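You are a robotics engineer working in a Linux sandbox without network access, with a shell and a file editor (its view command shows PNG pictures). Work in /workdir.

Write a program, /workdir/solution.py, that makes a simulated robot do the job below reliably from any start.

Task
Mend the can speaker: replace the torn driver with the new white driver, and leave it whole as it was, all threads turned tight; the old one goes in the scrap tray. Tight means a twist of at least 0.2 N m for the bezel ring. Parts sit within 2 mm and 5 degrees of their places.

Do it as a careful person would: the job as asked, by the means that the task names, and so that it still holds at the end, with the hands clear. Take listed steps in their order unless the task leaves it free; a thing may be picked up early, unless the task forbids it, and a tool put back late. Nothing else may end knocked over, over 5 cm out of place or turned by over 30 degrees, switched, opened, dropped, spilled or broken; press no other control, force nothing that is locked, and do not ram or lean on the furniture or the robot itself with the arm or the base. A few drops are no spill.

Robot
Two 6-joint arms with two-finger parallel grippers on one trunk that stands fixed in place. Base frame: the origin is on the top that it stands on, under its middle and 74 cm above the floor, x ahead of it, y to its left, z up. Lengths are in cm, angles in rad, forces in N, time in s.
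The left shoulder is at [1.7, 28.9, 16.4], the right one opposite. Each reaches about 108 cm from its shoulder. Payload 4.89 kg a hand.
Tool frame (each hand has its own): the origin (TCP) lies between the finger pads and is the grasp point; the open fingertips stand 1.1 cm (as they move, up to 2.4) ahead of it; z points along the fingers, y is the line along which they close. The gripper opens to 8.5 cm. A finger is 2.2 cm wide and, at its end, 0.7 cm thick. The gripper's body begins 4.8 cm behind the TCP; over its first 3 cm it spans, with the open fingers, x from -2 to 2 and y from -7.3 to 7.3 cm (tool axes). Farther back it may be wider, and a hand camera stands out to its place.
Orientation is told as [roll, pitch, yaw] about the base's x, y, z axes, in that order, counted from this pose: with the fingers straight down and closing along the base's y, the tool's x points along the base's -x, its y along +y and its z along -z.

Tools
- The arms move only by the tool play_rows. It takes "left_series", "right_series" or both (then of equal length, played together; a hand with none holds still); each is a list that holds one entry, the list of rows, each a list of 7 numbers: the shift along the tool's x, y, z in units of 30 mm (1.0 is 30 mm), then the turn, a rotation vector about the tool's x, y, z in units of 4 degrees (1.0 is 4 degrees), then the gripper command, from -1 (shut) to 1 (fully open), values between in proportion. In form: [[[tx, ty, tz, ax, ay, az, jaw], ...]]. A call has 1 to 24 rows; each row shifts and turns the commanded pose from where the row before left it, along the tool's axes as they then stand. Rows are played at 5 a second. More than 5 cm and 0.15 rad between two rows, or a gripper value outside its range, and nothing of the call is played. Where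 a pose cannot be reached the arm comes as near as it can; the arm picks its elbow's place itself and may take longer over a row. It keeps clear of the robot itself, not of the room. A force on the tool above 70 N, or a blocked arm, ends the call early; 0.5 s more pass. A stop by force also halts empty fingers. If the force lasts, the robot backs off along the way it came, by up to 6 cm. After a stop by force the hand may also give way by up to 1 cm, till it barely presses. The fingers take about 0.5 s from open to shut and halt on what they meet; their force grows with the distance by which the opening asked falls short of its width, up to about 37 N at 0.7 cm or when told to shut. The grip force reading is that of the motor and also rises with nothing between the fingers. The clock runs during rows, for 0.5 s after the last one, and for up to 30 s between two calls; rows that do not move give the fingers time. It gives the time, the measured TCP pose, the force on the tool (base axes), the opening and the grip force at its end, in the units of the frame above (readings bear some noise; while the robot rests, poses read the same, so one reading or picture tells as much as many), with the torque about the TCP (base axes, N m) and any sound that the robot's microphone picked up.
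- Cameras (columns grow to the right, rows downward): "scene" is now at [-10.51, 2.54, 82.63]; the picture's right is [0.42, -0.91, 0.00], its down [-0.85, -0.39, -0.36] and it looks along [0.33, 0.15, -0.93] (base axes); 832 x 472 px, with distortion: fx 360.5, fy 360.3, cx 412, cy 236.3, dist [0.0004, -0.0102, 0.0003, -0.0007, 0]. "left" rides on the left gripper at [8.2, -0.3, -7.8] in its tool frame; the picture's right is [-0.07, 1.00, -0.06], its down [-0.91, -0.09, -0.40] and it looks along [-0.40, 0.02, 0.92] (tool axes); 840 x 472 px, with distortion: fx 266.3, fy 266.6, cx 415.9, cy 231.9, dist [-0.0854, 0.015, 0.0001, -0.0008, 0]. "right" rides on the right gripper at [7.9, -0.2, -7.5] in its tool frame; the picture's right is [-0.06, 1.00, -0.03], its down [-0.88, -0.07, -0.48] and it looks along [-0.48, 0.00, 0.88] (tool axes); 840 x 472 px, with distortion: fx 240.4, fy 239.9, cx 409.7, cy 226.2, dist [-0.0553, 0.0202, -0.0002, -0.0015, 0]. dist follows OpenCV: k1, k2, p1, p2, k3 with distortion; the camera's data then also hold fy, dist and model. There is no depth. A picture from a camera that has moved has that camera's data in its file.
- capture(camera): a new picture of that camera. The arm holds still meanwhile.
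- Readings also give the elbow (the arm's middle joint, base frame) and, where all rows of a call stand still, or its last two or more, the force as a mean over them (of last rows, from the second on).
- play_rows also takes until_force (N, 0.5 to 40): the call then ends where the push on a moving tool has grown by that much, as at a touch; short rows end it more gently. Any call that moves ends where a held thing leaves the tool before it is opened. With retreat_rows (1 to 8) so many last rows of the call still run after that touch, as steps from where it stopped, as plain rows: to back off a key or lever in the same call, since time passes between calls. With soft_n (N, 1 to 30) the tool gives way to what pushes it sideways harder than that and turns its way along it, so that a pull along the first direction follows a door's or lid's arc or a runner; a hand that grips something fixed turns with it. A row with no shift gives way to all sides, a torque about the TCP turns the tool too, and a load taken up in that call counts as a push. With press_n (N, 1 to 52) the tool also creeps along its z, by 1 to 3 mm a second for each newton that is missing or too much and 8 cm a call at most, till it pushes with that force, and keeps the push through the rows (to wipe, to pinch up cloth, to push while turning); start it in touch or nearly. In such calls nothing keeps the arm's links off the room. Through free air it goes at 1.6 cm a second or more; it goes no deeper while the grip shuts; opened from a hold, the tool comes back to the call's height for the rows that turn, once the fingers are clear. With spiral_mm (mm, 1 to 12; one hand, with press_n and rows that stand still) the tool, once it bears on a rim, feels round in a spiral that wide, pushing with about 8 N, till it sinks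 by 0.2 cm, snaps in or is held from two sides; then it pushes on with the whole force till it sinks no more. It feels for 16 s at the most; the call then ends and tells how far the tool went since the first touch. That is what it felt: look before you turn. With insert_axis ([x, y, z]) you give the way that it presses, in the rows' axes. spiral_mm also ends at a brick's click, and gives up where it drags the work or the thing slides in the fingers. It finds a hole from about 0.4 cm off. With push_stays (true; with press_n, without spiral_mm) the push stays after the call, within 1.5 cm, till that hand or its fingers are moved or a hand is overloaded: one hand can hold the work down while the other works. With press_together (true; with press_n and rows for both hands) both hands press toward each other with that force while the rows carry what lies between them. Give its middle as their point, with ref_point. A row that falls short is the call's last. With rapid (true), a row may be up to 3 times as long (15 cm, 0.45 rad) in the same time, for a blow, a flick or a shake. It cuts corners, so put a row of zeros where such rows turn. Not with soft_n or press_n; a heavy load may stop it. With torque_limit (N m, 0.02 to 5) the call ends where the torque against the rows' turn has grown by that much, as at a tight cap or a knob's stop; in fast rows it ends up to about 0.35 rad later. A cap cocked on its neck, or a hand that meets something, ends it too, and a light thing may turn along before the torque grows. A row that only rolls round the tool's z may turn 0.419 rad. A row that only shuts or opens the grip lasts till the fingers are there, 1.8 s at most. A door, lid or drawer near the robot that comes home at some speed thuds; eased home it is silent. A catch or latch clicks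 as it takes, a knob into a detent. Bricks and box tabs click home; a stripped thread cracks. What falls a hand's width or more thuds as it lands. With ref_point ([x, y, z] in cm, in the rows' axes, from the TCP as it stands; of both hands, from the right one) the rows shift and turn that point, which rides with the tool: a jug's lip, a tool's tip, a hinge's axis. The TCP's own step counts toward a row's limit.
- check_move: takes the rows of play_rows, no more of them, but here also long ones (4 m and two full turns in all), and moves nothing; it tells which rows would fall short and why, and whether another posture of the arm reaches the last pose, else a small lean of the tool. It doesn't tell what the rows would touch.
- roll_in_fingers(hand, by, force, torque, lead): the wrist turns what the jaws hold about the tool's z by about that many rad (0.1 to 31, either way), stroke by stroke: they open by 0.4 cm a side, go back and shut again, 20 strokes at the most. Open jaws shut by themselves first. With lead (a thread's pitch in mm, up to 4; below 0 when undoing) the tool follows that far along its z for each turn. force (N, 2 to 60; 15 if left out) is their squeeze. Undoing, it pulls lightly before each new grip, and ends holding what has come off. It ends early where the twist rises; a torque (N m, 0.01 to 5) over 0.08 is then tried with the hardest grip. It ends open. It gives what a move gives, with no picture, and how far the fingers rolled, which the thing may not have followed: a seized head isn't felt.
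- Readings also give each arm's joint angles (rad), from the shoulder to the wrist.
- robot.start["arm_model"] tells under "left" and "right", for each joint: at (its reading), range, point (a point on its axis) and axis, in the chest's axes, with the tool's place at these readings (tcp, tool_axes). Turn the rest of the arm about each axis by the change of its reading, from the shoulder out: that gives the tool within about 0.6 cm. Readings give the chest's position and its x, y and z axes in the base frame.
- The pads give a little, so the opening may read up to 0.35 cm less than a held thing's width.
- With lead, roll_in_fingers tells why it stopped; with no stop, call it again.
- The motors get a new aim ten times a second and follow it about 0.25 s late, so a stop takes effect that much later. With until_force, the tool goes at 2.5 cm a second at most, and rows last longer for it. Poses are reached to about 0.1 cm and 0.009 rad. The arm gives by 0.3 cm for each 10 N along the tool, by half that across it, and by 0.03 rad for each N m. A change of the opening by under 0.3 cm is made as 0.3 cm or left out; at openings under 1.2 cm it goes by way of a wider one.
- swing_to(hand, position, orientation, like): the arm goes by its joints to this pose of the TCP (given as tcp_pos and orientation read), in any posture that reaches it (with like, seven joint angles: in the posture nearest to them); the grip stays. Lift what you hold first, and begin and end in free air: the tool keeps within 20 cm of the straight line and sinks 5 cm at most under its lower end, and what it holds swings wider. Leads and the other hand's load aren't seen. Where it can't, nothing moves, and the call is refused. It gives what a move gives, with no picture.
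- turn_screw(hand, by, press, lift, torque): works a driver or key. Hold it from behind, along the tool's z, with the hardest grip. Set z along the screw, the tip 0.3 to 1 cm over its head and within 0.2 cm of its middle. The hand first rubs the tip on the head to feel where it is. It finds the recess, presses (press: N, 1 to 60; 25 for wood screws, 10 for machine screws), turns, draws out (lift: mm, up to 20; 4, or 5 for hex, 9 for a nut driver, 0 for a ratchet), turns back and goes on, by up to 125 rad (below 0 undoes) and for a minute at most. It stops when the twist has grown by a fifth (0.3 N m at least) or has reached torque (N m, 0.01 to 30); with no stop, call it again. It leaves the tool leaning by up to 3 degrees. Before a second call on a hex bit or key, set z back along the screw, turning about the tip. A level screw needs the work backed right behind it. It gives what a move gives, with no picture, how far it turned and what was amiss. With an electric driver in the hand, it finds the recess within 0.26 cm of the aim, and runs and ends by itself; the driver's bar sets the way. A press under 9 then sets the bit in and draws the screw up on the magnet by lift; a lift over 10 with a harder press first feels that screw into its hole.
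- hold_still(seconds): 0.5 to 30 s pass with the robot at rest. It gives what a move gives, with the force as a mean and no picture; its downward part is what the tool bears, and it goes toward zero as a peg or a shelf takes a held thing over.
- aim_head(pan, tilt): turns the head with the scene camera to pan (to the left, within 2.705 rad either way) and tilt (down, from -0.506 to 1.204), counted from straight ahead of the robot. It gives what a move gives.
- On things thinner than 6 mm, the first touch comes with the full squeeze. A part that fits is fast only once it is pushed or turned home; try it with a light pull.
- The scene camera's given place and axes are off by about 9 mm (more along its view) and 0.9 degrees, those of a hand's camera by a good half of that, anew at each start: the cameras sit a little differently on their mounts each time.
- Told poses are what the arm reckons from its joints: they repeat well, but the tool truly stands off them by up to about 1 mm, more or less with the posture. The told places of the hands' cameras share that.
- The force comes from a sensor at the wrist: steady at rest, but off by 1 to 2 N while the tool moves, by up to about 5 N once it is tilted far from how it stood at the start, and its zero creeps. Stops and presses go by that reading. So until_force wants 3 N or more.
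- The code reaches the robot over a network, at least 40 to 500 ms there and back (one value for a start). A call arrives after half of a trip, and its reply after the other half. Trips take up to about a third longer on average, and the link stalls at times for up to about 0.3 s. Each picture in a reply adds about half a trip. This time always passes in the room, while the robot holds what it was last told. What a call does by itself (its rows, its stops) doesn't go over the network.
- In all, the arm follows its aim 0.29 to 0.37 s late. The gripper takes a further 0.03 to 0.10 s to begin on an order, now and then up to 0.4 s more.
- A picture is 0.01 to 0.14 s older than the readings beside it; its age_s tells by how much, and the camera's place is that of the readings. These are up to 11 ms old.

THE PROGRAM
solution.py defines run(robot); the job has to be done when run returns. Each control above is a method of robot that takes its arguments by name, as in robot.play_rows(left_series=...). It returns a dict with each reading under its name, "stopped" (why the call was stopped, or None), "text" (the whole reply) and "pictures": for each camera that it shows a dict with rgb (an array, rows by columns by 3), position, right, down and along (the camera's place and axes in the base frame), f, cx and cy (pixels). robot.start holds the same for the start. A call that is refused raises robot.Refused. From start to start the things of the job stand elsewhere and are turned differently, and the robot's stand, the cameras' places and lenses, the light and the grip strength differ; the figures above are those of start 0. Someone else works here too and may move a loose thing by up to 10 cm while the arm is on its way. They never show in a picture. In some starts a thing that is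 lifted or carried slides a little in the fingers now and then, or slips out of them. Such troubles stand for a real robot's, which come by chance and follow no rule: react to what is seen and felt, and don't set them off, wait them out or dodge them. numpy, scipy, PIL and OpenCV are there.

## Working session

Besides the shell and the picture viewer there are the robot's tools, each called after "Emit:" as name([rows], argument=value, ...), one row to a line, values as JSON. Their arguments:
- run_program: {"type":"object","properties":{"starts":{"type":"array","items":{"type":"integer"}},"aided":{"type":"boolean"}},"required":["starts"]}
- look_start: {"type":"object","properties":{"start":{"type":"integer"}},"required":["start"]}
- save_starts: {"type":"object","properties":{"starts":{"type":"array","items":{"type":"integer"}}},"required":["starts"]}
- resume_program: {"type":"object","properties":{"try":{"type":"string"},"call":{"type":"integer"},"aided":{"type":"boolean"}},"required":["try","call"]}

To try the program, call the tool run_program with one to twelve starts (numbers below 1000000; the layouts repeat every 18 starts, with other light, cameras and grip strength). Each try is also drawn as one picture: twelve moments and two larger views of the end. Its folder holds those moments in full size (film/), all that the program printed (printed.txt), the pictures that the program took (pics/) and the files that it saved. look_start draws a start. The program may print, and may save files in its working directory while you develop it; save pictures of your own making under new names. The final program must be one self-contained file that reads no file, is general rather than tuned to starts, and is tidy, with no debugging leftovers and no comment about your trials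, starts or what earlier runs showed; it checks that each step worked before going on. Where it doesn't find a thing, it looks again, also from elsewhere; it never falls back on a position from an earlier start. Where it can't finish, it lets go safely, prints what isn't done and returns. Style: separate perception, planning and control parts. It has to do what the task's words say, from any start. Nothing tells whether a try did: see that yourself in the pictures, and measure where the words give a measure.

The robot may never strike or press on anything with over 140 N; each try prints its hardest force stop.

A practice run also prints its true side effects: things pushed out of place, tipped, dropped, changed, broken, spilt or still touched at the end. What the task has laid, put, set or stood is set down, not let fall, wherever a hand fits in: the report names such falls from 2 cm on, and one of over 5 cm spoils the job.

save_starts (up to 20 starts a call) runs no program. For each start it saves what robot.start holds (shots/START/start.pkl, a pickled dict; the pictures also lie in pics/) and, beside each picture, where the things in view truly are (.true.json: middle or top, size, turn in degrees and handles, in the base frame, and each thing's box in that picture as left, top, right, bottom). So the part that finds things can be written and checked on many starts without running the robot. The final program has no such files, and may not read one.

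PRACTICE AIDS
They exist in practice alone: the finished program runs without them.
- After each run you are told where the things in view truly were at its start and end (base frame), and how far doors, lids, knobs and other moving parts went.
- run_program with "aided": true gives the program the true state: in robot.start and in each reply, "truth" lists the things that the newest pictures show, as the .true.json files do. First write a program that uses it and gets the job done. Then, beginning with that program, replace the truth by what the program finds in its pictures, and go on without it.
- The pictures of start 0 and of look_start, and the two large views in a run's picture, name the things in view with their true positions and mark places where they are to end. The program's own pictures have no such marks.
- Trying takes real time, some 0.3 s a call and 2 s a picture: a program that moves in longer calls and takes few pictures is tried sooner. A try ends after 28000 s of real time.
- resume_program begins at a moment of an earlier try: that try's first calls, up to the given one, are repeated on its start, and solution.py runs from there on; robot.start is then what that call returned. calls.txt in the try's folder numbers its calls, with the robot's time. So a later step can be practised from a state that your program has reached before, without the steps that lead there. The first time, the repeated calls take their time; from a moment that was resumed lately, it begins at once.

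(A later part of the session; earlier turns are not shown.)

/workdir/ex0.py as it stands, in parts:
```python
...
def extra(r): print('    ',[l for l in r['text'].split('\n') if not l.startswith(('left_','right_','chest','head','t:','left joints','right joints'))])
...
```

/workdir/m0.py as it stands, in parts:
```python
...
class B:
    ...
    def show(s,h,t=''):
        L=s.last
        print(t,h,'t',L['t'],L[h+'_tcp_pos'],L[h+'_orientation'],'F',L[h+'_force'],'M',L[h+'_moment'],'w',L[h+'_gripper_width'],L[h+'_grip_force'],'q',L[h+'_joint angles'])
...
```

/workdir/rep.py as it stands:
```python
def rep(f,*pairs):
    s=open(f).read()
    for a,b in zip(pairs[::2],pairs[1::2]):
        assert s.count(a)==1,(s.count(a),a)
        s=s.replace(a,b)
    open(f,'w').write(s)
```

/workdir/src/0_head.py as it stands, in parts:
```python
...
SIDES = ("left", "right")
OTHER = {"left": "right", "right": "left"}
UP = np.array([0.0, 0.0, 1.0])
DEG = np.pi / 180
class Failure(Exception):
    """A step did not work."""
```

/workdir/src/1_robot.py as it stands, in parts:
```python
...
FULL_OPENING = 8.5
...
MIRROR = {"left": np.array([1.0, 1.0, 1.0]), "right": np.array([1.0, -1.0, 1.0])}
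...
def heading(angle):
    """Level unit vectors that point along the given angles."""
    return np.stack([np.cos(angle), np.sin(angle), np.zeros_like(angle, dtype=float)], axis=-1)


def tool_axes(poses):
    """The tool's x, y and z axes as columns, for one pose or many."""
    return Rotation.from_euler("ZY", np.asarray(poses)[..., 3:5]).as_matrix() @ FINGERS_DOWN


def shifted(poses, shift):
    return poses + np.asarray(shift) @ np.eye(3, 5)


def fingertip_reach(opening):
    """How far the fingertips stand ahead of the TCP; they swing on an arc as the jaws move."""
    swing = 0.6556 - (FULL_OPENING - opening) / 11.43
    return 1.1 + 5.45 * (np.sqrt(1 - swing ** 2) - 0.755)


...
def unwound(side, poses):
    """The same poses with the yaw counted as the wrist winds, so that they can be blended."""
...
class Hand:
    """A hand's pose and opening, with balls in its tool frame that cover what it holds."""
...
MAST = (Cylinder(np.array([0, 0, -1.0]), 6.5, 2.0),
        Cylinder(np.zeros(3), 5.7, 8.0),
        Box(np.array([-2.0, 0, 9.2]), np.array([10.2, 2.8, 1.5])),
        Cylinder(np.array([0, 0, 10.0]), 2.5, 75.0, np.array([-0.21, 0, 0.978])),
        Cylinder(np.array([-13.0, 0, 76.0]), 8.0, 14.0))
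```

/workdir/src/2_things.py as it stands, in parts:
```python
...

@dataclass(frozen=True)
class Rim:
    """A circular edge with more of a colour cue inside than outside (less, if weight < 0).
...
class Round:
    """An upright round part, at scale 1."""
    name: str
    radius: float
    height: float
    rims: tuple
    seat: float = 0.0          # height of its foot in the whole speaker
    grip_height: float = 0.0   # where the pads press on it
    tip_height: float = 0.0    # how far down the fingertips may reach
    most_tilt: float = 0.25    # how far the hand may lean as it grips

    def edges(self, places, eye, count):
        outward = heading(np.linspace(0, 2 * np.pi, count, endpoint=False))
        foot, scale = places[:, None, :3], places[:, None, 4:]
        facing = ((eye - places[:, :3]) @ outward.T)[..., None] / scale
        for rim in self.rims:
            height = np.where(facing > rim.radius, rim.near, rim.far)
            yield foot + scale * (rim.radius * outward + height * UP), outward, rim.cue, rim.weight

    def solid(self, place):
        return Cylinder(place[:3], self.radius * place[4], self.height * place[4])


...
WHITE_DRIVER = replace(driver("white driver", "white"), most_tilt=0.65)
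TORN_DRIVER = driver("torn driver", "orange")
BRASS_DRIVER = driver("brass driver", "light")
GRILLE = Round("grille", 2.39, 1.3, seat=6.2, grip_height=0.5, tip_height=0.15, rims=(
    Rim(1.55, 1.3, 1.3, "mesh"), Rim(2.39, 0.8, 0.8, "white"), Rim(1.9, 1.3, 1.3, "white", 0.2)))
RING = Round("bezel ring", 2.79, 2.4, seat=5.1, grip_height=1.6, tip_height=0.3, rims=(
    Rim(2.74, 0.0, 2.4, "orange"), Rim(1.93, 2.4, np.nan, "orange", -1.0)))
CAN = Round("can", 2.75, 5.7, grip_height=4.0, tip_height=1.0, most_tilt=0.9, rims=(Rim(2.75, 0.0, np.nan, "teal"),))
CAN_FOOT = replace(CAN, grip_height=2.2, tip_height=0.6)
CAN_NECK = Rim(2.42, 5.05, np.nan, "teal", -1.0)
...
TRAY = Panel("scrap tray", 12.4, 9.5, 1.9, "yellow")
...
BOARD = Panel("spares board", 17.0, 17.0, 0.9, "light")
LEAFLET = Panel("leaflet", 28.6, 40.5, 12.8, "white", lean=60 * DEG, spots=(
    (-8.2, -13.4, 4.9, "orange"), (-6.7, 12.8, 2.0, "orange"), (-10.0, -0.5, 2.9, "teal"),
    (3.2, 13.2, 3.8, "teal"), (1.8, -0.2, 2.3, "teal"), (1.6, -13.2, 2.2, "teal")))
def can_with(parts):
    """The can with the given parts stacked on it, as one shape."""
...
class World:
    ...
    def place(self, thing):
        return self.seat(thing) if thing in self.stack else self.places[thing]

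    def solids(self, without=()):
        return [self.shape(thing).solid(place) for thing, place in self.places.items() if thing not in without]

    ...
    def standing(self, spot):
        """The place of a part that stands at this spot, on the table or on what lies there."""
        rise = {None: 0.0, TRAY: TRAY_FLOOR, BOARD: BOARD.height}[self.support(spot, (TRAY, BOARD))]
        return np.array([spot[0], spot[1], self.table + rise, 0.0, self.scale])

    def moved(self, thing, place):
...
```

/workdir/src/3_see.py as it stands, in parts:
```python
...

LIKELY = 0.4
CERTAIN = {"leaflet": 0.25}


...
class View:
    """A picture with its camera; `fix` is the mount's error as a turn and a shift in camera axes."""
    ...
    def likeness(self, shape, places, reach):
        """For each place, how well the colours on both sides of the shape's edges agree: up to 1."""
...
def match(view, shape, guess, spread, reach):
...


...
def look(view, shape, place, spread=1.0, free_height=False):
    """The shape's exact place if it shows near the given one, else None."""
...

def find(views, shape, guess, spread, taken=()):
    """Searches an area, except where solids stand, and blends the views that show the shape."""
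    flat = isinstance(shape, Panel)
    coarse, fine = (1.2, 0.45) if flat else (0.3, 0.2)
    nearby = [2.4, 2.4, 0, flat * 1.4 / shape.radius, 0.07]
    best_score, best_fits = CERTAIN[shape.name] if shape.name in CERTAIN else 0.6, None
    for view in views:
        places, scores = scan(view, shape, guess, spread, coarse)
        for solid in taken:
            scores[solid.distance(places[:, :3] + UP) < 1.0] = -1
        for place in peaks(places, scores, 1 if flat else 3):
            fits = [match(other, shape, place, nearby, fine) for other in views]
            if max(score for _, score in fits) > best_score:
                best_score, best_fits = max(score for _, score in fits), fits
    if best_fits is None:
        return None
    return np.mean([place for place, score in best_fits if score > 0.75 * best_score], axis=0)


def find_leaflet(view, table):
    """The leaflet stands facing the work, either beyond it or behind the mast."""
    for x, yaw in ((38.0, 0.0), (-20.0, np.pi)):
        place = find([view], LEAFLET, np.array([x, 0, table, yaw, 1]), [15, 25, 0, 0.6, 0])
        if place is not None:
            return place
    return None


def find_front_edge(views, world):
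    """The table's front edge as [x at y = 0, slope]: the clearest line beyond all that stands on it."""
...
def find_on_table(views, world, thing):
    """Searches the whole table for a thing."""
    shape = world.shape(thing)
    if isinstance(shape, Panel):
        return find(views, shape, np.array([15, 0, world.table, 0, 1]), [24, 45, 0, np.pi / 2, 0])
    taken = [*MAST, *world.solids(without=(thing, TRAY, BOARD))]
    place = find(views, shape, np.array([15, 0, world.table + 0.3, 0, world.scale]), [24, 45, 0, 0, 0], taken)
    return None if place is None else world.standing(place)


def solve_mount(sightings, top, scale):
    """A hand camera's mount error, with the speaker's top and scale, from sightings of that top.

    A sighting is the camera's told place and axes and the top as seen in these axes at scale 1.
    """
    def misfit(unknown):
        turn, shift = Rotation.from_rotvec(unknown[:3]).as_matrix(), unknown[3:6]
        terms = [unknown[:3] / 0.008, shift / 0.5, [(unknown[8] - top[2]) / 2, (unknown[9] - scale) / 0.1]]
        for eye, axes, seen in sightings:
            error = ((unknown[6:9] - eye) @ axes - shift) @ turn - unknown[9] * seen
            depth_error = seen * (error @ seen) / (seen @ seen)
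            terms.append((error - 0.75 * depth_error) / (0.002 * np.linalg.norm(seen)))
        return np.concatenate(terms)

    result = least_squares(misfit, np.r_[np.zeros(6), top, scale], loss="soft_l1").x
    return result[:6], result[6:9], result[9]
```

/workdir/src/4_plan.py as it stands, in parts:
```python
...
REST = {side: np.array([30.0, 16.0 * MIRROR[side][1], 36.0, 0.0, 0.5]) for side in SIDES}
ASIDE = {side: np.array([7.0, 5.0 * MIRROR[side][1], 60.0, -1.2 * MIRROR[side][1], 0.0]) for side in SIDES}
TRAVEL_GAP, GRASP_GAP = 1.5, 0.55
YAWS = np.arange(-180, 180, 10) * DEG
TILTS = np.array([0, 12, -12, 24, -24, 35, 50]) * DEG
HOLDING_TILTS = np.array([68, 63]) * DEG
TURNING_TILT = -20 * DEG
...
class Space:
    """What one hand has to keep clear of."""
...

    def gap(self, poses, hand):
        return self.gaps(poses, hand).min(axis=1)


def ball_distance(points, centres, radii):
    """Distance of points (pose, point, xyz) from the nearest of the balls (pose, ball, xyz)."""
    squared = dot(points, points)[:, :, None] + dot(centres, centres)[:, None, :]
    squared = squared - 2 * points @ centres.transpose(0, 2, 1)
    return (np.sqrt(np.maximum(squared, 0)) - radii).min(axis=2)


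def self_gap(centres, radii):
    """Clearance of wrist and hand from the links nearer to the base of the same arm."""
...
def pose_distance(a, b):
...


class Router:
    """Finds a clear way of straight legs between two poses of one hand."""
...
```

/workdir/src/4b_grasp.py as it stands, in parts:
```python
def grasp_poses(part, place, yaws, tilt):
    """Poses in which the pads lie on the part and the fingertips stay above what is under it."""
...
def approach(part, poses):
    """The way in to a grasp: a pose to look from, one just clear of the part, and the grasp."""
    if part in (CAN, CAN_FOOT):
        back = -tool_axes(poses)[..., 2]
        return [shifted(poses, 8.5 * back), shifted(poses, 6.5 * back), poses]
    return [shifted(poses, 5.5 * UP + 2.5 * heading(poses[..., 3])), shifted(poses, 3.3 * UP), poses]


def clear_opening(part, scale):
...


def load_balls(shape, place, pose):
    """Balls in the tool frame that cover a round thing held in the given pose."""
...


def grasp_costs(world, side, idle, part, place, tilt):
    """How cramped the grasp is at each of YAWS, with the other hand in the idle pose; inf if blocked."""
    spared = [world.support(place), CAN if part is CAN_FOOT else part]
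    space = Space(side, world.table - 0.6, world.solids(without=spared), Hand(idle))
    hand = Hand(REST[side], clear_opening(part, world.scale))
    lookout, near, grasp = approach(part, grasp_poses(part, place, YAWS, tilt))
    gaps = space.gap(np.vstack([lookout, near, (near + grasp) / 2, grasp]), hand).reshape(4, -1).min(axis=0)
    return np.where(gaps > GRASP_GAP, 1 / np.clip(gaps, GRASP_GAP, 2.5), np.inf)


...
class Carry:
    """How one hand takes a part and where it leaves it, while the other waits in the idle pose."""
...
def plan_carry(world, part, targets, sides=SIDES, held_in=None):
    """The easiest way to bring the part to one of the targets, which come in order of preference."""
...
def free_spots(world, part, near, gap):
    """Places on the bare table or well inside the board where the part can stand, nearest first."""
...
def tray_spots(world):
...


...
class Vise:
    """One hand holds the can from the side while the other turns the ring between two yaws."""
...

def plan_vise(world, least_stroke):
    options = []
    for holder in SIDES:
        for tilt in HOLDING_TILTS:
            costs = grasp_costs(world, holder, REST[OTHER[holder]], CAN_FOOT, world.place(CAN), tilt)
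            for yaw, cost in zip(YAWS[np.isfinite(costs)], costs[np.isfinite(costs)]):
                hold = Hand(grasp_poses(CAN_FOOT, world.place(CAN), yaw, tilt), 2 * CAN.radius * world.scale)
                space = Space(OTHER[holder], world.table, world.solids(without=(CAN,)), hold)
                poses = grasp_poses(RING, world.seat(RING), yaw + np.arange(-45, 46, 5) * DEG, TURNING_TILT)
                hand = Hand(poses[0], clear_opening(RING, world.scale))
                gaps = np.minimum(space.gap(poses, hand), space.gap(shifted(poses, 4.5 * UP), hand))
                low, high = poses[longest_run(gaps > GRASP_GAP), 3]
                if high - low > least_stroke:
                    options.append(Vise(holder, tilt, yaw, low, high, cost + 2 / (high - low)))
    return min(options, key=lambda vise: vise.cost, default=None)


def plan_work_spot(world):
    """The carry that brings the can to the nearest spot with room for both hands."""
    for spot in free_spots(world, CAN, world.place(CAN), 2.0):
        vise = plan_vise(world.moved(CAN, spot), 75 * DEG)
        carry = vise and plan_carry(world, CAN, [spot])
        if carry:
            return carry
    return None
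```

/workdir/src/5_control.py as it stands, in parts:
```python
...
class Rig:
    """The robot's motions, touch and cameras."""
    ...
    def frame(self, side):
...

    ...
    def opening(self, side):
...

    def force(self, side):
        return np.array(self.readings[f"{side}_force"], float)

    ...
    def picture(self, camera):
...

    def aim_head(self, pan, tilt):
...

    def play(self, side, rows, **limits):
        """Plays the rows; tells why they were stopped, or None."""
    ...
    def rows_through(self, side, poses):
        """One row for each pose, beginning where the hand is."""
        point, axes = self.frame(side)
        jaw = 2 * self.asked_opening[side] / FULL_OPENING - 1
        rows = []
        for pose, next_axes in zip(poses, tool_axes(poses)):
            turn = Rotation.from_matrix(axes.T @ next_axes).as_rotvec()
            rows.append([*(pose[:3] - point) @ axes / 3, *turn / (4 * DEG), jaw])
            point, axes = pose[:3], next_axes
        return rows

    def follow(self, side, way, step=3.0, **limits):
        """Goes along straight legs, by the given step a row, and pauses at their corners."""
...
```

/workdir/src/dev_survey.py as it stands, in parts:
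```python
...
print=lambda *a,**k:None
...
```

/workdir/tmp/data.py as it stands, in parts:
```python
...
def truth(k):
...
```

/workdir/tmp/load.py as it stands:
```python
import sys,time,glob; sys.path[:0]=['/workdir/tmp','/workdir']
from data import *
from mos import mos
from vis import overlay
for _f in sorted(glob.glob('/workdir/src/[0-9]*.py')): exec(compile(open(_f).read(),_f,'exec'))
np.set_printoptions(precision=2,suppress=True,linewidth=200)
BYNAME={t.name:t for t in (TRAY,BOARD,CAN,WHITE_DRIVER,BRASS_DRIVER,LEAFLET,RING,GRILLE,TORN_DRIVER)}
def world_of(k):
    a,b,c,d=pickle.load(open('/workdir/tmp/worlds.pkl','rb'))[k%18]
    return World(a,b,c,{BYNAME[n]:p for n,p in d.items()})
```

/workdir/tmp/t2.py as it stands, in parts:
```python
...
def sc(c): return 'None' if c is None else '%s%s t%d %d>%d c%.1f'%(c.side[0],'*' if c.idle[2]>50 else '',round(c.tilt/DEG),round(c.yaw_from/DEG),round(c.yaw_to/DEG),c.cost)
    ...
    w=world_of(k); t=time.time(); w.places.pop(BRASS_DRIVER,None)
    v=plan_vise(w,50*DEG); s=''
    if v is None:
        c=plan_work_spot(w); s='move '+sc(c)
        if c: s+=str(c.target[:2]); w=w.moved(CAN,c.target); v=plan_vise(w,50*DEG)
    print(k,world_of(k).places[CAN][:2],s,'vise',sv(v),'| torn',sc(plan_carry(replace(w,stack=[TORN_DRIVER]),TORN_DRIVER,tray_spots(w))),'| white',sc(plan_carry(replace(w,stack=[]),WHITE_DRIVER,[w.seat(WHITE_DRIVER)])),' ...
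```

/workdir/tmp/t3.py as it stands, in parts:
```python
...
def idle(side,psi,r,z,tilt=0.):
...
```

```bash
cd /workdir && python3 - <<'EOF'
from rep import rep
rep('src/4_plan.py','np.arange(-180, 180, 10)','np.arange(-180, 180, 5)','np.array([68, 63])','np.array([68, 63, 58])')
rep('src/4b_grasp.py','''    if part in (CAN, CAN_FOOT):
        back = -tool_axes(poses)[..., 2]
        return [shifted(poses, 8.5 * back), shifted(poses, 6.5 * back), poses]
    return [shifted(poses, 5.5 * UP + 2.5 * heading(poses[..., 3])), shifted(poses, 3.3 * UP), poses]
''','''    near = shifted(poses, part.headroom * UP)
    return [shifted(near, 2.2 * UP + 2.5 * heading(poses[..., 3])), near, poses]
''',
'''    lookout, near, grasp = approach(part, grasp_poses(part, place, YAWS, tilt))
    gaps = space.gap(np.vstack([lookout, near, (near + grasp) / 2, grasp]), hand).reshape(4, -1).min(axis=0)
''','''    lookout, near, grasp = approach(part, grasp_poses(part, place, YAWS, tilt))
    gaps = space.least_gap([grasp, lookout, near, (near + grasp) / 2], hand)
''',
'''                gaps = np.minimum(space.gap(poses, hand), space.gap(shifted(poses, 4.5 * UP), hand))
''','''                gaps = space.least_gap([poses, approach(RING, poses)[1]], hand)
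''',
'def plan_vise(world, least_stroke):','def plan_vise(world):','high - low > least_stroke','high - low > 39 * DEG',
'''    """The carry that brings the can to the nearest spot with room for both hands."""
    for spot in free_spots(world, CAN, world.place(CAN), 2.0):
        vise = plan_vise(world.moved(CAN, spot), 75 * DEG)
        carry = vise and plan_carry(world, CAN, [spot])
        if carry:
            return carry
    return None
''','''    """The carry that brings the can to a spot with more room for both hands, if that is worth it."""
    here, vise = world.place(CAN), plan_vise(world)
    best, least = None, vise.cost if vise else np.inf
    for spot in free_spots(world, CAN, here, 1.5):
        trouble = 0.5 + 0.07 * np.linalg.norm(spot[:2] - here[:2])
        if trouble + 1.9 > least:
            break
        vise = plan_vise(world.moved(CAN, spot))
        carry = vise and trouble + vise.cost < least and plan_carry(world, CAN, [spot])
        if carry:
            best, least = carry, trouble + vise.cost
    return best
''')
rep('src/4_plan.py','''    def gap(self, poses, hand):
        return self.gaps(poses, hand).min(axis=1)
''','''    def gap(self, poses, hand):
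        return self.gaps(poses, hand).min(axis=1)

    def least_gap(self, stages, hand):
        """The least clearance over the stages of each of many motions; blocked ones are not followed up."""
        least = np.full(len(stages[0]), np.inf)
        for poses in stages:
            clear = least > GRASP_GAP
            if clear.any():
                least[clear] = np.minimum(least[clear], self.gap(poses[clear], hand))
        return least
''')
rep('src/2_things.py','''    most_tilt: float = 0.25    # how far the hand may lean as it grips
''','''    most_tilt: float = 0.25    # how far the hand may lean as it grips
    headroom: float = 3.4      # how far the hand has to rise from its grip to be clear
''',
'''CAN = Round("can", 2.75, 5.7, grip_height=4.0, tip_height=1.0, most_tilt=0.9, rims=(Rim(2.75, 0.0, np.nan, "teal"),))
CAN_FOOT = replace(CAN, grip_height=2.2, tip_height=0.6)''',
'''CAN = Round("can", 2.75, 5.7, grip_height=4.0, tip_height=1.0, most_tilt=0.9, headroom=6.2, rims=(
    Rim(2.75, 0.0, np.nan, "teal"),))
CAN_FOOT = replace(CAN, grip_height=2.2, tip_height=0.6, headroom=8.2)''')
rep('tmp/t2.py','''    v=plan_vise(w,50*DEG); s=''
    if v is None:
        c=plan_work_spot(w); s='move '+sc(c)
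        if c: s+=str(c.target[:2]); w=w.moved(CAN,c.target); v=plan_vise(w,50*DEG)
''','''    c=plan_work_spot(w); s='move '+sc(c)
    if c: s+=str(c.target[:2]); w=w.moved(CAN,c.target)
    v=plan_vise(w)
    T=truth(k).get('leaflet'); L=w.places[LEAFLET]
    if T: s+=' leaf %.1f %.1f'%((L[:3]-T['centre'])@heading(L[3])-7.15*L[4]+T['size'][1]/2,(L[3]/DEG-90-T['yaw']+180)%360-180)
''')
EOF
python3 tmp/t2.py
```

```text
[[25.38 24.09 25.77  8.75  7.41  3.39 24.32  6.42 10.59]] [[ 1.17 -0.12  0.98  0.86  1.57 -0.03]]
0 [12.6 -0.5] move l t0 20>30 c1.3[17.  0.] vise l t63 y15 [90] c1.9 | torn r* t0 0>0 c1.7 | white l* t-12 -95>-95 c2.8 9.0
1 [12.3 -4.3] move l t0 5>15 c1.0[17. -4.] vise l t63 y70 [80] c2.1 | torn r t0 15>15 c1.0 | white l* t24 -30>-30 c3.3 16.9
2 [17.2  3. ] move l t0 50>50 c0.9[19.  4.] leaf -1.4 -0.3 vise r t63 y-45 [80] c2.1 | torn l t0 0>0 c0.8 | white r t0 0>0 c0.8 4.1
3 [20.5 15.4] move None leaf 0.5 0.1 vise l t58 y50 [70] c2.3 | torn r t0 15>15 c0.9 | white r t0 -5>-5 c0.8 0.9
4 [10.4  9.7] move r t0 15>15 c0.8[17. 14.] vise l t63 y45 [90] c1.9 | torn r* t0 0>0 c1.5 | white l* t12 -40>-40 c2.7 17.2
5 [13.1  2.5] move r t0 -15>-25 c1.0[17.  2.] vise l t63 y30 [90] c1.8 | torn r* t0 0>0 c1.5 | white r t0 70>70 c1.0 6.2
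6 [10.3  5.4] move l t0 -115>-115 c1.6[17.  4.] vise r t63 y-65 [90] c1.9 | torn r t0 10>10 c0.9 | white l* t0 0>0 c1.9 7.6
7 [21.1  5.4] move None leaf -1.2 -0.9 vise l t63 y65 [90] c1.9 | torn l t0 0>0 c0.8 | white r* t0 0>0 c1.5 0.8
8 [9.5 8.7] move r t0 20>20 c1.2[ 9. 12.] leaf 0.6 -1.0 vise l t68 y165 [90] c2.2 | torn None | white r t0 25>25 c1.0 6.7
9 [ 9.7 -7.3] move l t0 90>85 c1.7[17.  4.] leaf -0.6 0.5 vise l t63 y60 [50] c2.9 | torn l* t0 0>0 c1.5 | white l t0 40>40 c1.0 11.3
10 [19.1  3.4] move None vise r t63 y-70 [90] c1.9 | torn r t0 -5>-5 c1.0 | white l t0 45>45 c0.9 1.5
11 [ 17.  -12.8] move None leaf -0.4 -0.0 vise r t63 y-180 [90] c1.8 | torn l* t0 5>5 c1.5 | white l t0 30>30 c1.5 1.1
12 [13.9  3.3] move l t0 -20>-20 c0.9[17.  4.] leaf -0.7 -1.0 vise r t58 y-75 [50] c3.2 | torn l t0 0>0 c1.1 | white r t0 0>0 c0.8 5.4
13 [ 2.9 11.5] move r t12 20>25 c2.1[15.  8.] vise l t63 y50 [90] c1.8 | torn r* t0 -5>-5 c1.5 | white l* t12 0>0 c2.4 19.8
14 [10.4  1.4] move l t12 15>15 c2.2[17.  2.] vise r t63 y-65 [90] c1.8 | torn r* t12 125>125 c3.1 | white l* t0 0>0 c2.1 10.8
15 [  8.6 -12.6] move None leaf -0.0 0.5 vise r t63 y-165 [80] c2.1 | torn l* t0 0>0 c1.6 | white l t0 40>25 c1.2 0.8
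16 [13.9 -3.5] move l t0 15>15 c0.8[15. -6.] vise r t63 y-40 [90] c1.8 | torn r t0 10>10 c0.9 | white l* t12 -20>-20 c2.4 5.5
17 [24.  5.] move None leaf -0.2 0.4 vise r t63 y-80 [90] c1.8 | torn l t0 0>0 c0.8 | white l t0 45>45 c0.9 0.7
```

```bash
cd /workdir && python3 - <<'EOF'
from rep import rep
s=open('src/4b_grasp.py').read()
i=s.index('def plan_work_spot')
s=s[:i]+'''def work_cost(world):
    """How cramped the work on the can is where it stands."""
    vise = plan_vise(world)
    carry = vise and plan_carry(replace(world, stack=[TORN_DRIVER]), TORN_DRIVER, tray_spots(world))
    return vise.cost + 0.2 * carry.cost if carry else np.inf


def plan_work_spot(world):
    """The carry that brings the can to a spot with more room for both hands, if that is worth it."""
    here = world.place(CAN)
    best, least = None, work_cost(world)
    for spot in free_spots(world, CAN, here, 1.5):
        spot[3] = here[3]
        trouble = 0.5 + 0.07 * np.linalg.norm(spot[:2] - here[:2])
        if trouble + 2.2 > least:
            break
        cost = trouble + work_cost(world.moved(CAN, spot))
        carry = cost < least and plan_carry(world, CAN, [spot])
        if carry:
            best, least = carry, cost
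    return best


def plan_viewpoints(space, hand, point, count):
    """Poses that show a point to the hand's camera from directions as unlike as there is room for."""
    choices = np.array([[*point, yaw, tilt] for yaw in np.arange(-75, 76, 15) * DEG for tilt in (-0.3, 0.2, 0.7)])
    poses = np.vstack([shifted(choices, back * (1.5 * heading(choices[:, 3]) - 3 * tool_axes(choices)[..., 2]))
                       for back in (1.7, 2.6)])
    poses = unwound(space.side, poses[space.gap(poses, hand) > 2.2])
    if len(poses) < count:
        raise Failure(f"the {space.side} hand has no room to look from")
    chosen = [poses[np.argmin(poses[:, 3] + poses[:, 4])]]
    while len(chosen) < count:
        apart = np.min([np.linalg.norm((poses - pose)[:, 3:], axis=1) for pose in chosen], axis=0)
        chosen.append(poses[np.argmax(apart)])
    return sorted(chosen, key=lambda pose: pose[3])


@dataclass
class Grip:
    """A part in a hand, given by the hand's pose and the part's place at one moment."""
    side: str
    part: Round
    pose: np.ndarray
    place: np.ndarray

    def place_at(self, pose):
        foot = pose[:3] + tool_axes(pose) @ tool_axes(self.pose).T @ (self.place[:3] - self.pose[:3])
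        return np.r_[foot, self.place[3] + pose[3] - self.pose[3], self.place[4]]

    def pose_for(self, target, yaw):
        pose = np.array([0, 0, 0, yaw, self.pose[4]])
        return shifted(pose, target[:3] - self.place_at(pose)[:3])


'''
open('src/4b_grasp.py','w').write(s)

s=open('src/5_control.py').read()
s=s.rstrip()+'''

    def move(self, side, way, step=3.0, **limits):
        """Goes from where the hand is through the given poses, and has to arrive."""
        way = unwound(side, np.array([self.pose(side), *way]))
        stopped = self.follow(side, way, step, **limits)
        if stopped or pose_distance(self.pose(side), way[-1]) > 2.0:
            raise Failure(f"the {side} hand did not get where it was sent ({stopped})")

    def settle(self, side, pose):
        for _ in range(3):
            if np.linalg.norm(self.pose(side)[:3] - pose[:3]) > 0.04:
                self.move(side, [pose])

    def rise(self, side, height, step=1.0):
        self.move(side, [shifted(self.pose(side), height * UP)], step)

    def touch(self, side, depth):
        """Sinks gently until the hand bears on something; tells its height there, or -inf."""
        start = self.pose(side)
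        if not self.follow(side, [start, shifted(start, -depth * UP)], 0.18, until_force=3.5):
            return -np.inf
        self.rise(side, -0.2)
        return self.pose(side)[2]

    def grip(self, side, opening):
        """Drives the jaws toward the opening; tells the opening that they reach."""
        if abs(opening - self.asked_opening[side]) > 0.15:
            self.asked_opening[side] = opening
            self.play(side, [[0, 0, 0, 0, 0, 0, self.jaw(side)]])
        return self.opening(side)


'''
s=s.replace('''        jaw = 2 * self.asked_opening[side] / FULL_OPENING - 1
''','').replace('*turn / (4 * DEG), jaw])','*turn / (4 * DEG), self.jaw(side)])').replace('''    def force(self, side):''','''    def jaw(self, side):
        return 2 * self.asked_opening[side] / FULL_OPENING - 1

    def force(self, side):''')
open('src/5_control.py','w').write(s)

rep('src/3_see.py','''LIKELY = 0.4
CERTAIN = {"leaflet": 0.25}
''','''LIKELY, CERTAIN = 0.35, 0.6
''','def find(views, shape, guess, spread, taken=()):','def find(views, shape, guess, spread, least_score, taken=()):',
'CERTAIN[shape.name] if shape.name in CERTAIN else 0.6, None','least_score, None',
'[15, 25, 0, 0.6, 0])','[15, 25, 0, 0.6, 0], 0.25)',
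'''    """Searches the whole table for a thing."""
    shape = world.shape(thing)
    if isinstance(shape, Panel):
        return find(views, shape, np.array([15, 0, world.table, 0, 1]), [24, 45, 0, np.pi / 2, 0])
    taken = [*MAST, *world.solids(without=(thing, TRAY, BOARD))]
    place = find(views, shape, np.array([15, 0, world.table + 0.3, 0, world.scale]), [24, 45, 0, 0, 0], taken)
    return None if place is None else world.standing(place)
''','''    """Searches the whole table for a thing."""
    shape = world.shape(thing)
    if isinstance(shape, Panel):
        return find(views, shape, np.array([15, 0, world.table, 0, 1]), [24, 45, 0, np.pi / 2, 0], CERTAIN)
    taken = [*MAST, *world.solids(without=(thing, TRAY, BOARD))]
    guess = np.array([15, 0, world.table + 0.3, 0, world.scale])
    place = find(views, shape, guess, [24, 45, 0, 0, 0], CERTAIN, taken)
    return None if place is None else world.standing(place)


def is_in_place(views, world, thing):
    """Whether the thing still shows where it was seen or left last."""
    if thing not in world.places:
        return False
    reach, least = (0.45, CERTAIN) if isinstance(thing, Panel) else (0.2, LIKELY)
    return any(match(view, world.shape(thing), world.places[thing], [0.6, 0.6, 0, 0, 0], reach)[1] > least
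               for view in views)


def sighting(view, shape, place):
    """What solve_mount needs to know of one picture of the whole speaker; None if it does not show."""
    place = look(view, shape, place, 2.2, free_height=True)
    if place is None:
        return None
    return view.eye, view.axes, ((place[:3] - view.eye) / place[4] + shape.height * UP) @ view.axes
''',
'def solve_mount(sightings, top, scale):','def solve_mount(sightings, top, scale, height_doubt):',
'(unknown[8] - top[2]) / 2,','(unknown[8] - top[2]) / height_doubt,',
'''    result = least_squares(misfit, np.r_[np.zeros(6), top, scale], loss="soft_l1").x
    return result[:6], result[6:9], result[9]
''','''    result = least_squares(misfit, np.r_[np.zeros(6), top, scale], loss="soft_l1")
    if len(sightings) < 4 or np.abs(result.fun).max() > 12:
        raise Failure("the pictures of the speaker do not agree")
    return result.x[:6], result.x[6:9], result.x[9]
''')
EOF
cat > src/6_skills.py <<'EOF'
class Worker:
    """Looks at, takes and puts the things, and keeps the model of them up to date."""

    def __init__(self, robot):
        self.rig, self.world = Rig(robot), World()
        self.mounts = {}
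        self.top_height = {}
        self.held = None

    def hand(self, side):
        hand = Hand(self.rig.pose(side), self.rig.opening(side))
        if self.held and self.held.side == side:
            hand.load = load_balls(self.world.shape(self.held.part), self.held.place, self.held.pose)
        return hand

    def space(self, side):
        return Space(side, self.world.table, self.world.solids(), self.hand(OTHER[side]))

    def go(self, side, goal, space=None):
        if pose_distance(self.rig.pose(side), goal) > 1.0:
            way = Router(space or self.space(side), self.hand(side), goal).way()
            self.rig.move(side, way[1:], 2.0 if self.held else 4.0)

    def leave_start(self):
        """Brings both hands to rest, high above whatever may stand on the table."""
        self.rig.aim_head(0.0, 1.2)
        for side in SIDES:
            self.rig.rise(side, max(38 - self.rig.pose(side)[2], 0), 3.0)
        for side in sorted(SIDES, key=lambda side: -self.space(side).gap(REST[side], self.hand(side))[0]):
            self.go(side, REST[side], replace(self.space(side), table=30.0))

    def rest(self, first):
        for side in (first, OTHER[first]):
            self.go(side, REST[side])
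            self.rig.grip(side, FULL_OPENING)

    def view(self, camera):
        return View(self.rig.picture(camera), self.mounts.get(camera, np.zeros(6)))

    def note_places(self, views, things):
        """Finds those of the things that are not where they were; tells which ones stay missing."""
        world = self.world
        gone = [thing for thing in things if not is_in_place(views, world, thing)]
        before = {thing: world.places.pop(thing, np.zeros(5)) for thing in gone}
        for thing in gone:
            place = find_on_table(views, world, thing)
            if place is not None:
                place[3] = place[3] if isinstance(thing, Panel) else before[thing][3]
                world.places[thing] = place
        return [thing for thing in gone if thing not in (*world.places, BOARD, BRASS_DRIVER)]

    def survey(self):
        """Looks over the table from the resting hands, and from elsewhere for what they miss."""
        things = [thing for thing in LOOSE_THINGS if thing not in self.world.stack]
        missing = self.note_places([self.view(side) for side in SIDES], things)
        for side, pose in OUTLOOKS:
            if missing and self.space(side).gap(pose, self.hand(side))[0] > TRAVEL_GAP:
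                self.go(side, pose)
                missing = self.note_places([self.view(side)], missing)
                self.go(side, REST[side])
        if missing:
            raise Failure(f"the {missing[0].name} is nowhere to be seen")

    def survey_room(self):
        world, scene = self.world, self.view("scene")
        leaflet = find_leaflet(scene, world.table)
        if leaflet is not None:
            world.places[LEAFLET] = leaflet
        self.survey()
        world.front_edge = find_front_edge([scene, *map(self.view, SIDES)], world)

    def sight(self, side, thing):
        """Measures from close by where the thing stands."""
        world = self.world
        thing = CAN if thing in world.stack or thing is CAN_FOOT else thing
        place = look(self.view(side), world.shape(thing), world.places[thing], free_height=thing is WHITE_DRIVER)
        if place is None:
            raise Failure(f"the {thing.name} is not where it was")
        if thing is WHITE_DRIVER:
            place[2] = min(world.table + np.array([0, BOARD.height]), key=lambda level: abs(level - place[2]))
        world.places[thing] = place

    def feel_top(self, side, opening=0.0, doubt=0.8):
        """The height of the speaker's top as the fingertips feel it."""
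        world, rig = self.world, self.rig
        costs = grasp_costs(world, side, rig.pose(OTHER[side]), GRILLE, world.seat(GRILLE), 0.0)
        if not np.isfinite(costs).any():
            raise Failure(f"the {side} hand has no room above the can")
        poses = unwound(side, grasp_poses(GRILLE, world.seat(GRILLE), YAWS, 0.0))
        pose = poses[np.argmin(costs + np.abs(poses[:, 3] - rig.pose(side)[3]))]
        reach = fingertip_reach(opening)
        pose[2] = world.table + SPEAKER.height * world.scale + reach + doubt
        self.go(side, shifted(pose, 2 * UP))
        rig.grip(side, opening)
        rig.move(side, [pose], 1.0)
        height = rig.touch(side, 2 * doubt + 0.3) - reach
        rig.rise(side, 2.5)
        return height

    def calibrate(self, side):
        """Finds how the hand's camera sits on its mount, and with that the table's height."""
        world = self.world
        top = world.places[CAN][:3] + SPEAKER.height * world.scale * UP
        sightings = []
        for pose in plan_viewpoints(self.space(side), self.hand(side), top, 5):
            self.go(side, pose)
            sightings.append(sighting(View(self.rig.picture(side)), SPEAKER, world.places[CAN]))
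        mount, top, scale = solve_mount([seen for seen in sightings if seen], top, world.scale, 2.0)
        world.resize(top[2] - SPEAKER.height * scale, scale)
        world.places[CAN][:2] = top[:2]
        self.mounts[side] = mount
        self.rest(side)

    def reach_for(self, side, part, yaw, tilt):
        """Looks at the part from close by and shuts the fingers on it."""
        def way_in():
            return approach(part, grasp_poses(part, self.world.place(part), yaw, tilt))

        rig = self.rig
        rig.grip(side, clear_opening(part, self.world.scale))
        self.go(side, way_in()[0])
        self.sight(side, part)
        _, near, grasp = way_in()
        rig.move(side, [near], 1.5)
        rig.move(side, [grasp], 0.45, until_force=6.0)
        rig.settle(side, grasp)
        self.shut_on(side, part)

    def shut_on(self, side, part):
        if abs(self.rig.grip(side, 0.0) - 2 * part.radius * self.world.scale) > 0.3:
            raise Failure(f"the {side} hand did not get hold of the {part.name}")

    def note_taken(self, side, part, place):
        self.held = Grip(side, part, self.rig.pose(side), place)
        self.world.remove(part)

    def take(self, carry, part):
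        self.go(OTHER[carry.side], carry.idle)
        self.reach_for(carry.side, part, carry.yaw_from, carry.tilt)
        self.note_taken(carry.side, part, self.world.place(part))
        self.rig.rise(carry.side, 0.5 if part is CAN else part.headroom)

    def check_grip(self, view):
        """Measures how the held part sits in the fingers; tells how far it has slid."""
        grip, pose = self.held, self.rig.pose(self.held.side)
        expected = grip.place_at(pose)
        place = look(view, grip.part, expected)
        if place is None:
            raise Failure(f"the {grip.part.name} does not sit in the fingers as it did")
        self.held = replace(grip, pose=np.r_[pose[:4], grip.pose[4]], place=place)
        return np.linalg.norm(place[:3] - expected[:3])

    def lower(self, pose, clearance):
        """Sets the held part down from this clearance; tells how far above the pose it came to rest."""
        side, above = self.held.side, shifted(pose, clearance * UP)
        self.rig.move(side, [above], 0.45, until_force=6.0)
        self.rig.settle(side, above)
        return self.rig.touch(side, clearance + 1.0) - pose[2]

    def let_go(self):
        """Opens the fingers and lifts them clear; tells where the part was left."""
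        grip, self.held = self.held, None
        place = grip.place_at(self.rig.pose(grip.side))
        self.rig.rise(grip.side, 0.1)
        self.rig.grip(grip.side, clear_opening(grip.part, self.world.scale))
        self.rig.rise(grip.side, grip.part.headroom, 1.5)
        return place

    def set_down(self, carry):
        """Puts the held part on the table or into the tray."""
        side, part = self.held.side, self.held.part
        lookout, near, pose = approach(part, self.held.pose_for(carry.target, carry.yaw_to))
        self.go(OTHER[side], carry.idle)
        self.go(side, shifted(pose, 0.5 * UP) if part is CAN else near)
        if abs(self.lower(pose, 0.5)) > 0.45:
            raise Failure(f"the {part.name} found no firm stand")
        self.world.places[part] = np.r_[self.let_go()[:2], carry.target[2:]]

    def seat(self, carry):
        """Puts the held part on the can."""
        side, part, world = self.held.side, self.held.part, self.world
        self.go(side, approach(part, self.held.pose_for(world.seat(part), carry.yaw_to))[0])
        view = self.view(side)
        self.check_grip(view)
        place = look(view, world.shape(CAN), world.places[CAN])
        if place is None:
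            raise Failure("the can is not where it was")
        world.places[CAN] = place
        _, near, pose = approach(part, self.held.pose_for(world.seat(part), carry.yaw_to))
        self.rig.move(side, [near], 1.5)
        height = self.lower(pose, 0.7 if part is GRILLE else 2.4)
        for offset in 0.13 * heading(np.arange(6) * np.pi / 3):
            if height > 0.3 * (part is RING) + 0.18:
                self.rig.rise(side, 0.5)
                height = self.lower(shifted(pose, offset), height + 0.3)
        self.let_go()
        world.stack.append(part)


class RingTurner:
    """Turns the bezel ring stroke by stroke while the other hand holds the can."""

    def __init__(self, worker, vise):
        self.worker, self.rig, self.world, self.vise = worker, worker.rig, worker.world, vise
        self.side = OTHER[vise.holder]
        self.opening = clear_opening(RING, self.world.scale)

    def poses(self, yaws, lift):
        return shifted(grasp_poses(RING, self.world.seat(RING), yaws, TURNING_TILT), np.multiply.outer(lift, UP))

    def close_in(self):
        vise, middle = self.vise, (self.vise.low + self.vise.high) / 2
        self.worker.reach_for(vise.holder, CAN_FOOT, vise.yaw, vise.tilt)
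        point, axes = self.rig.frame(vise.holder)
        self.world.places[CAN][:2] += axes[:2, 1] * ((point - self.world.places[CAN][:3])[:2] @ axes[:2, 1])
        _, near, grasp = approach(RING, self.poses(middle, 0.0))
        self.rig.grip(self.side, self.opening)
        self.worker.go(self.side, near)
        self.rig.move(self.side, [grasp], 0.45, until_force=6.0)

    def arc(self, start, end, lift, step, feed=0.0):
        yaws = np.linspace(start, end, 2 + int(abs(end - start) / step))[1:]
        return self.rig.rows_through(self.side, self.poses(yaws, lift + feed * (yaws - start)))

    def yaw(self):
        return self.vise.yaw + (self.rig.pose(self.side)[3] - self.vise.yaw + np.pi) % (2 * np.pi) - np.pi

    def stroke(self, start, end, lift, step, torque):
        """Takes a new grip at the start and turns; tells by how much, and whether the ring resisted."""
        self.rig.grip(self.side, self.opening)
        if self.rig.play(self.side, self.arc(self.yaw(), start, lift, 8 * DEG)):
            raise Failure("the turning hand met something")
        self.unloaded = self.rig.force(self.side), self.rig.twist(self.side)
        self.worker.shut_on(self.side, RING)
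        stopped = self.rig.play(self.side, self.arc(start, end, lift, step, THREAD_LEAD), torque_limit=torque)
        return abs(self.yaw() - start), bool(stopped)

    def pull(self):
        return self.unloaded[0][2] - self.rig.force(self.side)[2]

    def twist(self):
        return abs(self.rig.twist(self.side) - self.unloaded[1])

    def comes_off(self):
        for lifted in (0.25, 0.5):
            self.rig.rise(self.side, 0.25)
            if self.pull() > 3.0:
                self.rig.rise(self.side, -lifted)
                return False
        return True

    def unscrew(self):
        """Ends with the ring in the turning hand."""
        turned = 0.0
        while turned < THREAD_TURN or not self.comes_off():
            if turned > 2 * THREAD_TURN:
                raise Failure("the bezel ring does not come off")
            lift = THREAD_LEAD * min(turned, THREAD_TURN)
            turned += max(self.stroke(self.vise.low, self.vise.high, lift, 6 * DEG, 1.5)[0], 0.5)
        self.worker.note_taken(self.side, RING, shifted(self.world.seat(RING), (THREAD_LEAD * THREAD_TURN + 0.5) * UP))
        self.rig.rise(self.side, RING.headroom - 0.6)

    def tighten(self):
        turned = 0.0
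        for _ in range(int(3 * THREAD_TURN / (self.vise.high - self.vise.low))):
            lift = THREAD_LEAD * max(THREAD_TURN - turned, 0.0)
            angle, resisted = self.stroke(self.vise.high, self.vise.low, lift, 5 * DEG, 0.2)
            turned += angle
            if resisted:
                angle, resisted = self.stroke(self.vise.high, self.vise.low, lift, 1.5 * DEG, 0.45)
                turned += angle
                if resisted and self.twist() > 0.3:
                    return turned
        raise Failure("the bezel ring does not get tight")

    def release_ring(self):
        self.rig.grip(self.side, self.opening)
        self.rig.play(self.side, self.arc(self.yaw(), (self.vise.low + self.vise.high) / 2, 0.0, 8 * DEG))
        self.rig.rise(self.side, RING.headroom)

    def release_can(self):
        self.rig.grip(self.vise.holder, clear_opening(CAN, self.world.scale))


EOF
cat > src/7_job.py <<'EOF'
# ======================================================================================
# The job
# ======================================================================================

class Repair:
    def __init__(self, robot):
        self.worker = Worker(robot)
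        self.world = self.worker.world
        self.home = None
        self.tight = False

    def get_ready(self):
        self.worker.leave_start()
        self.worker.survey_room()
        for side in SIDES:
            self.worker.calibrate(side)
        for thing in (TRAY, BOARD, WHITE_DRIVER, BRASS_DRIVER):
            self.world.places.pop(thing, None)
        self.worker.survey_room()

    def planned(self, part, targets, **options):
        carry = plan_carry(self.world, part, targets, **options)
        if carry is None:
            raise Failure(f"there is no room to move the {part.name}")
        return carry

    def parking_spots(self, part):
        return free_spots(self.world, part, self.world.place(CAN), 2.5)[:25]

    def move(self, part, carry):
        self.worker.take(carry, part)
        self.worker.set_down(carry)
        self.worker.rest(carry.side)

    def fit(self, part):
        carry = self.planned(part, [self.world.seat(part)])
        self.worker.take(carry, part)
        self.worker.seat(carry)
        if part is not WHITE_DRIVER:
            self.worker.feel_top(carry.side, 3.5 * (part is RING))
        self.worker.rest(carry.side)

    def make_room(self):
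        self.home = self.world.place(CAN).copy()
        carry = plan_work_spot(self.world)
        if carry:
            self.move(CAN, carry)
        for side in SIDES:
            self.worker.top_height[side] = self.worker.feel_top(side)
            self.worker.rest(side)

    def turner(self):
        vise = plan_vise(self.world)
        if vise is None:
            raise Failure("there is no room for both hands at the can")
        turner = RingTurner(self.worker, vise)
        turner.close_in()
        return turner

    def take_off_ring(self):
        turner = self.turner()
        turner.unscrew()
        turner.release_can()
        self.worker.go(turner.vise.holder, REST[turner.vise.holder])
        carry = self.planned(RING, self.parking_spots(RING), sides=[turner.side], held_in=self.worker.held.pose)
        self.worker.set_down(carry)
        self.worker.rest(turner.side)

    def tighten_ring(self):
        turner = self.turner()
        turner.tighten()
        turner.release_ring()
        turner.release_can()
        self.worker.go(turner.side, REST[turner.side])
        self.worker.rig.rise(turner.vise.holder, CAN_FOOT.headroom, 1.5)
        self.worker.rest(turner.side)

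    def steps(self):
        yield self.get_ready
        yield self.make_room
        yield self.take_off_ring
        yield lambda: self.move(GRILLE, self.planned(GRILLE, self.parking_spots(GRILLE)))
        yield lambda: self.move(TORN_DRIVER, self.planned(TORN_DRIVER, tray_spots(self.world)))
        for part in (WHITE_DRIVER, GRILLE, RING):
            yield lambda: self.fit(part)
        yield self.tighten_ring
        if np.linalg.norm(self.home[:2] - self.world.place(CAN)[:2]) > 1:
            yield lambda: self.move(CAN, self.planned(CAN, [self.home]))


def run(robot):
    repair = Repair(robot)
    try:
        for step in repair.steps():
            step()
            repair.worker.survey()
    except Failure as failure:
        print("Not done:", failure)
EOF
python3 - <<'EOF'
from rep import rep
rep('src/2_things.py','''@dataclass
class World:''','''SPEAKER = can_with([TORN_DRIVER, GRILLE, RING])
LOOSE_THINGS = (TRAY, BOARD, CAN, RING, TORN_DRIVER, WHITE_DRIVER, GRILLE, BRASS_DRIVER)
THREAD_TURN, THREAD_LEAD = 620 * DEG, 0.2 / (2 * np.pi)


@dataclass
class World:''',
'''        return self.seat(thing) if thing in self.stack else self.places[thing]
''','''        return self.seat(thing) if thing in (*self.stack, CAN_FOOT) else self.places[thing]

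    def remove(self, part):
        self.places.pop(part, None)
        self.stack = [other for other in self.stack if other is not part]

    def resize(self, table, scale):
        """Takes over better figures for the table's height and the size of the speaker's parts."""
        for thing, place in self.places.items():
            place[2] += table - self.table
            place[4] = scale if isinstance(thing, Round) else place[4]
        self.table, self.scale = table, scale
''')
rep('src/4_plan.py','TRAVEL_GAP, GRASP_GAP =','''OUTLOOKS = [(side, np.array([x, y * MIRROR[side][1], z, yaw * MIRROR[side][1], tilt]))
            for x, y, z, yaw, tilt in ((24, 4, 30, -0.6, 0.4), (30, 26, 31, 0.3, 0.4), (36, 12, 34, 0, 0.0))
            for side in SIDES]
TRAVEL_GAP, GRASP_GAP =''')
EOF
echo ok
```

```text
ok
```

```bash
cd /workdir && cat > src/dev_log.py <<'EOF'

# ---------------- development logging ----------------
import pickle, traceback, time
np.set_printoptions(precision=2, suppress=True, linewidth=200)
_L = dict(n=0, depth=0, t=0, truth={}, looks=[], caps=[], calls=0, states={})
_f = open('log.txt', 'w')
def log(*a):
    print('%6.1f #%d' % (_L['t'], _L['calls']), ' ' * _L['depth'], *a, file=_f, flush=True)
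def _s(x):
    if isinstance(x, (Round, Panel)): return x.name
    if isinstance(x, Carry): return 'Carry(%s%s t%d %d>%d %s)' % (x.side, '*' if x.idle[2] > 50 else '', round(x.tilt / DEG), round(x.yaw_from / DEG), round(x.yaw_to / DEG), x.target[:3])
    if isinstance(x, Vise): return 'Vise(%s t%d y%d %d..%d)' % (x.holder, round(x.tilt / DEG), round(x.yaw / DEG), round(x.low / DEG), round(x.high / DEG))
    if isinstance(x, float): return '%.2f' % x
    if isinstance(x, (list, tuple)): return '[' + ' '.join(map(_s, x[:8])) + ']'
    if isinstance(x, (str, int, np.ndarray, np.bool_)) or x is None: return str(x)
    return '.'
_TN = {'can': 'can speaker', 'grille': 'domed grille', 'brass driver': 'full-range driver'}
def _foot(t): return np.r_[t['centre'][:2], t['foot_top_z'][0]]
class _Spy:
    def __init__(s, r): s._r = r; s.start = r.start; s.Refused = r.Refused
    def __getattr__(s, name):
        def call(**k):
            r = getattr(s._r, name)(**k)
            _L['calls'] += 1
            if 't' in r: _L['t'] = r['t']; _L['last'] = {a: b for a, b in r.items() if a not in ('pictures', 'truth', 'text')}
            if r.get('stopped'): log('STOP', r['stopped'][:110])
            for line in r['text'].split('\n'):
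                if 'ound' in line and 'round' not in line: log('SOUND', line)
            if name == 'capture':
                _L['n'] += 1; r['pictures'][k['camera']]['n'] = _L['n']
                T = {t['name']: t for t in r.get('truth') or []}
                for n, t in T.items():
                    o = _L['truth'].get(n)
                    if o and 'centre' in t and (np.linalg.norm(np.subtract(t['centre'], o['centre'])) > 0.15 or abs(t['tilt'] - o['tilt']) > 2):
                        log('   truth', n, t['centre'], 'yaw', t['yaw'], 'tilt', t['tilt'])
                _L['truth'].update(T); _L['caps'].append((k['camera'], dict(_L['truth']), list(T), _L.get('last')))
            return r
        return call
def _wrap(owner, name, extra=None, quiet=False):
    f = owner[name] if isinstance(owner, dict) else getattr(owner, name)
    def g(*a, **k):
        head = name + '(' + ' '.join(x for x in map(_s, a) if x != '.') + ')'
        if not quiet: log(head)
        _L['depth'] += 1
        try: r = f(*a, **k)
        except Failure as e:
            if not getattr(e, 'told', 0): log('FAIL', head, e); e.told = 1
            raise
        finally: _L['depth'] -= 1
        if r is not None or extra or quiet: log(head if quiet else '', '->', _s(r), extra(*a) if extra else '')
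        return r
    if isinstance(owner, dict): owner[name] = g
    else: setattr(owner, name, g)
_look = look
def look(view, shape, place, *a, **k):
    r = _look(view, shape, place, *a, **k)
    t = _L['truth'].get(_TN.get(shape.name, shape.name))
    log('look', shape.name, 'pic', view.lens['n'], 'moved', None if r is None else (r - place)[:3], 'err', (r[:3] - _foot(t)) if t and r is not None else '', 'score %.2f' % view.likeness(shape, (place if r is None else r)[None], .16)[0])
    _L['looks'].append(dict(n=view.lens['n'], name=shape.name, stack=[p.name for p in _L['world'].stack], guess=place.copy(), result=r, eye=view.eye, axes=view.axes))
    return r
def _ft(rig, side): return 'F%s M%s' % (rig.force(side), np.array(rig.readings[side + '_moment']))
for _c in (Worker, RingTurner, Repair):
    for _n, _v in list(vars(_c).items()):
        if callable(_v) and _n[0] != '_' and _n not in 'hand space view poses arc yaw steps parking_spots stroke shut_on turner pull twist next_step'.split():
            _wrap(_c, _n, quiet=_n in 'go note_places planned lower comes_off'.split())
_wrap(RingTurner, 'stroke', lambda s, *a: _ft(s.rig, s.side) + ' u%s %.2f' % s.unloaded + ' | ' + _ft(s.rig, s.vise.holder), True)
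_wrap(RingTurner, 'pull', None, True)
_wrap(Worker, 'shut_on', lambda s, side, p: 'w %.2f %s %s' % (s.rig.opening(side), s.rig.pose(side), s.rig.force(side)), True)
_wrap(Rig, 'touch', lambda s, side, *a: _ft(s, side), True)
_sm = solve_mount
def solve_mount(*a):
    r = _sm(*a); log('mount', r[0][:3] / DEG, r[0][3:], r[1], '%.3f' % r[2], _L['truth'].get('bezel ring')); return r
_ri = RingTurner.__init__
def _ri2(s, w, v): log(_s(v)); _ri(s, w, v)
RingTurner.__init__ = _ri2
_wi = Worker.__init__
def _wi2(s, r): _wi(s, r); _L['world'] = s.world
Worker.__init__ = _wi2
_run = run
def run(robot):
    try: _run(_Spy(robot))
    except Exception: log(traceback.format_exc()); print(traceback.format_exc()[-600:])
    finally:
        log('END', [(n, t.get('centre'), t.get('yaw'), t.get('tilt')) for n, t in _L['truth'].items()])
        pickle.dump((_L['looks'], _L['caps']), open('looks.pkl', 'wb'))
EOF
cat > build.sh <<'EOF'
#!/bin/bash
cd /workdir; cat $(ls src/[0-9]*.py | LC_ALL=C sort) > solution.py
for f in "$@"; do cat src/dev_$f.py >> solution.py; done
python3 -m pyflakes solution.py 2>/dev/null | head; python3 -c "compile(open('solution.py').read(),'s','exec')"; wc -l solution.py
EOF
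chmod +x build.sh; ./build.sh log; grep -n "^class\|^def run" solution.py | head -30
```

```text
1457 solution.py
20:class Failure(Exception):
137:class Hand:
153:class Box:
163:class Cylinder:
187:class Rim:
201:class Round:
226:class Panel:
304:class World:
374:class View:
589:class Space:
648:class Router:
741:class Carry:
805:class Vise:
878:class Grip:
898:class Rig:
991:class Worker:
1190:class RingTurner:
1279:class Repair:
1365:def run(robot):
1391:class _Spy:
1452:def run(robot):
```

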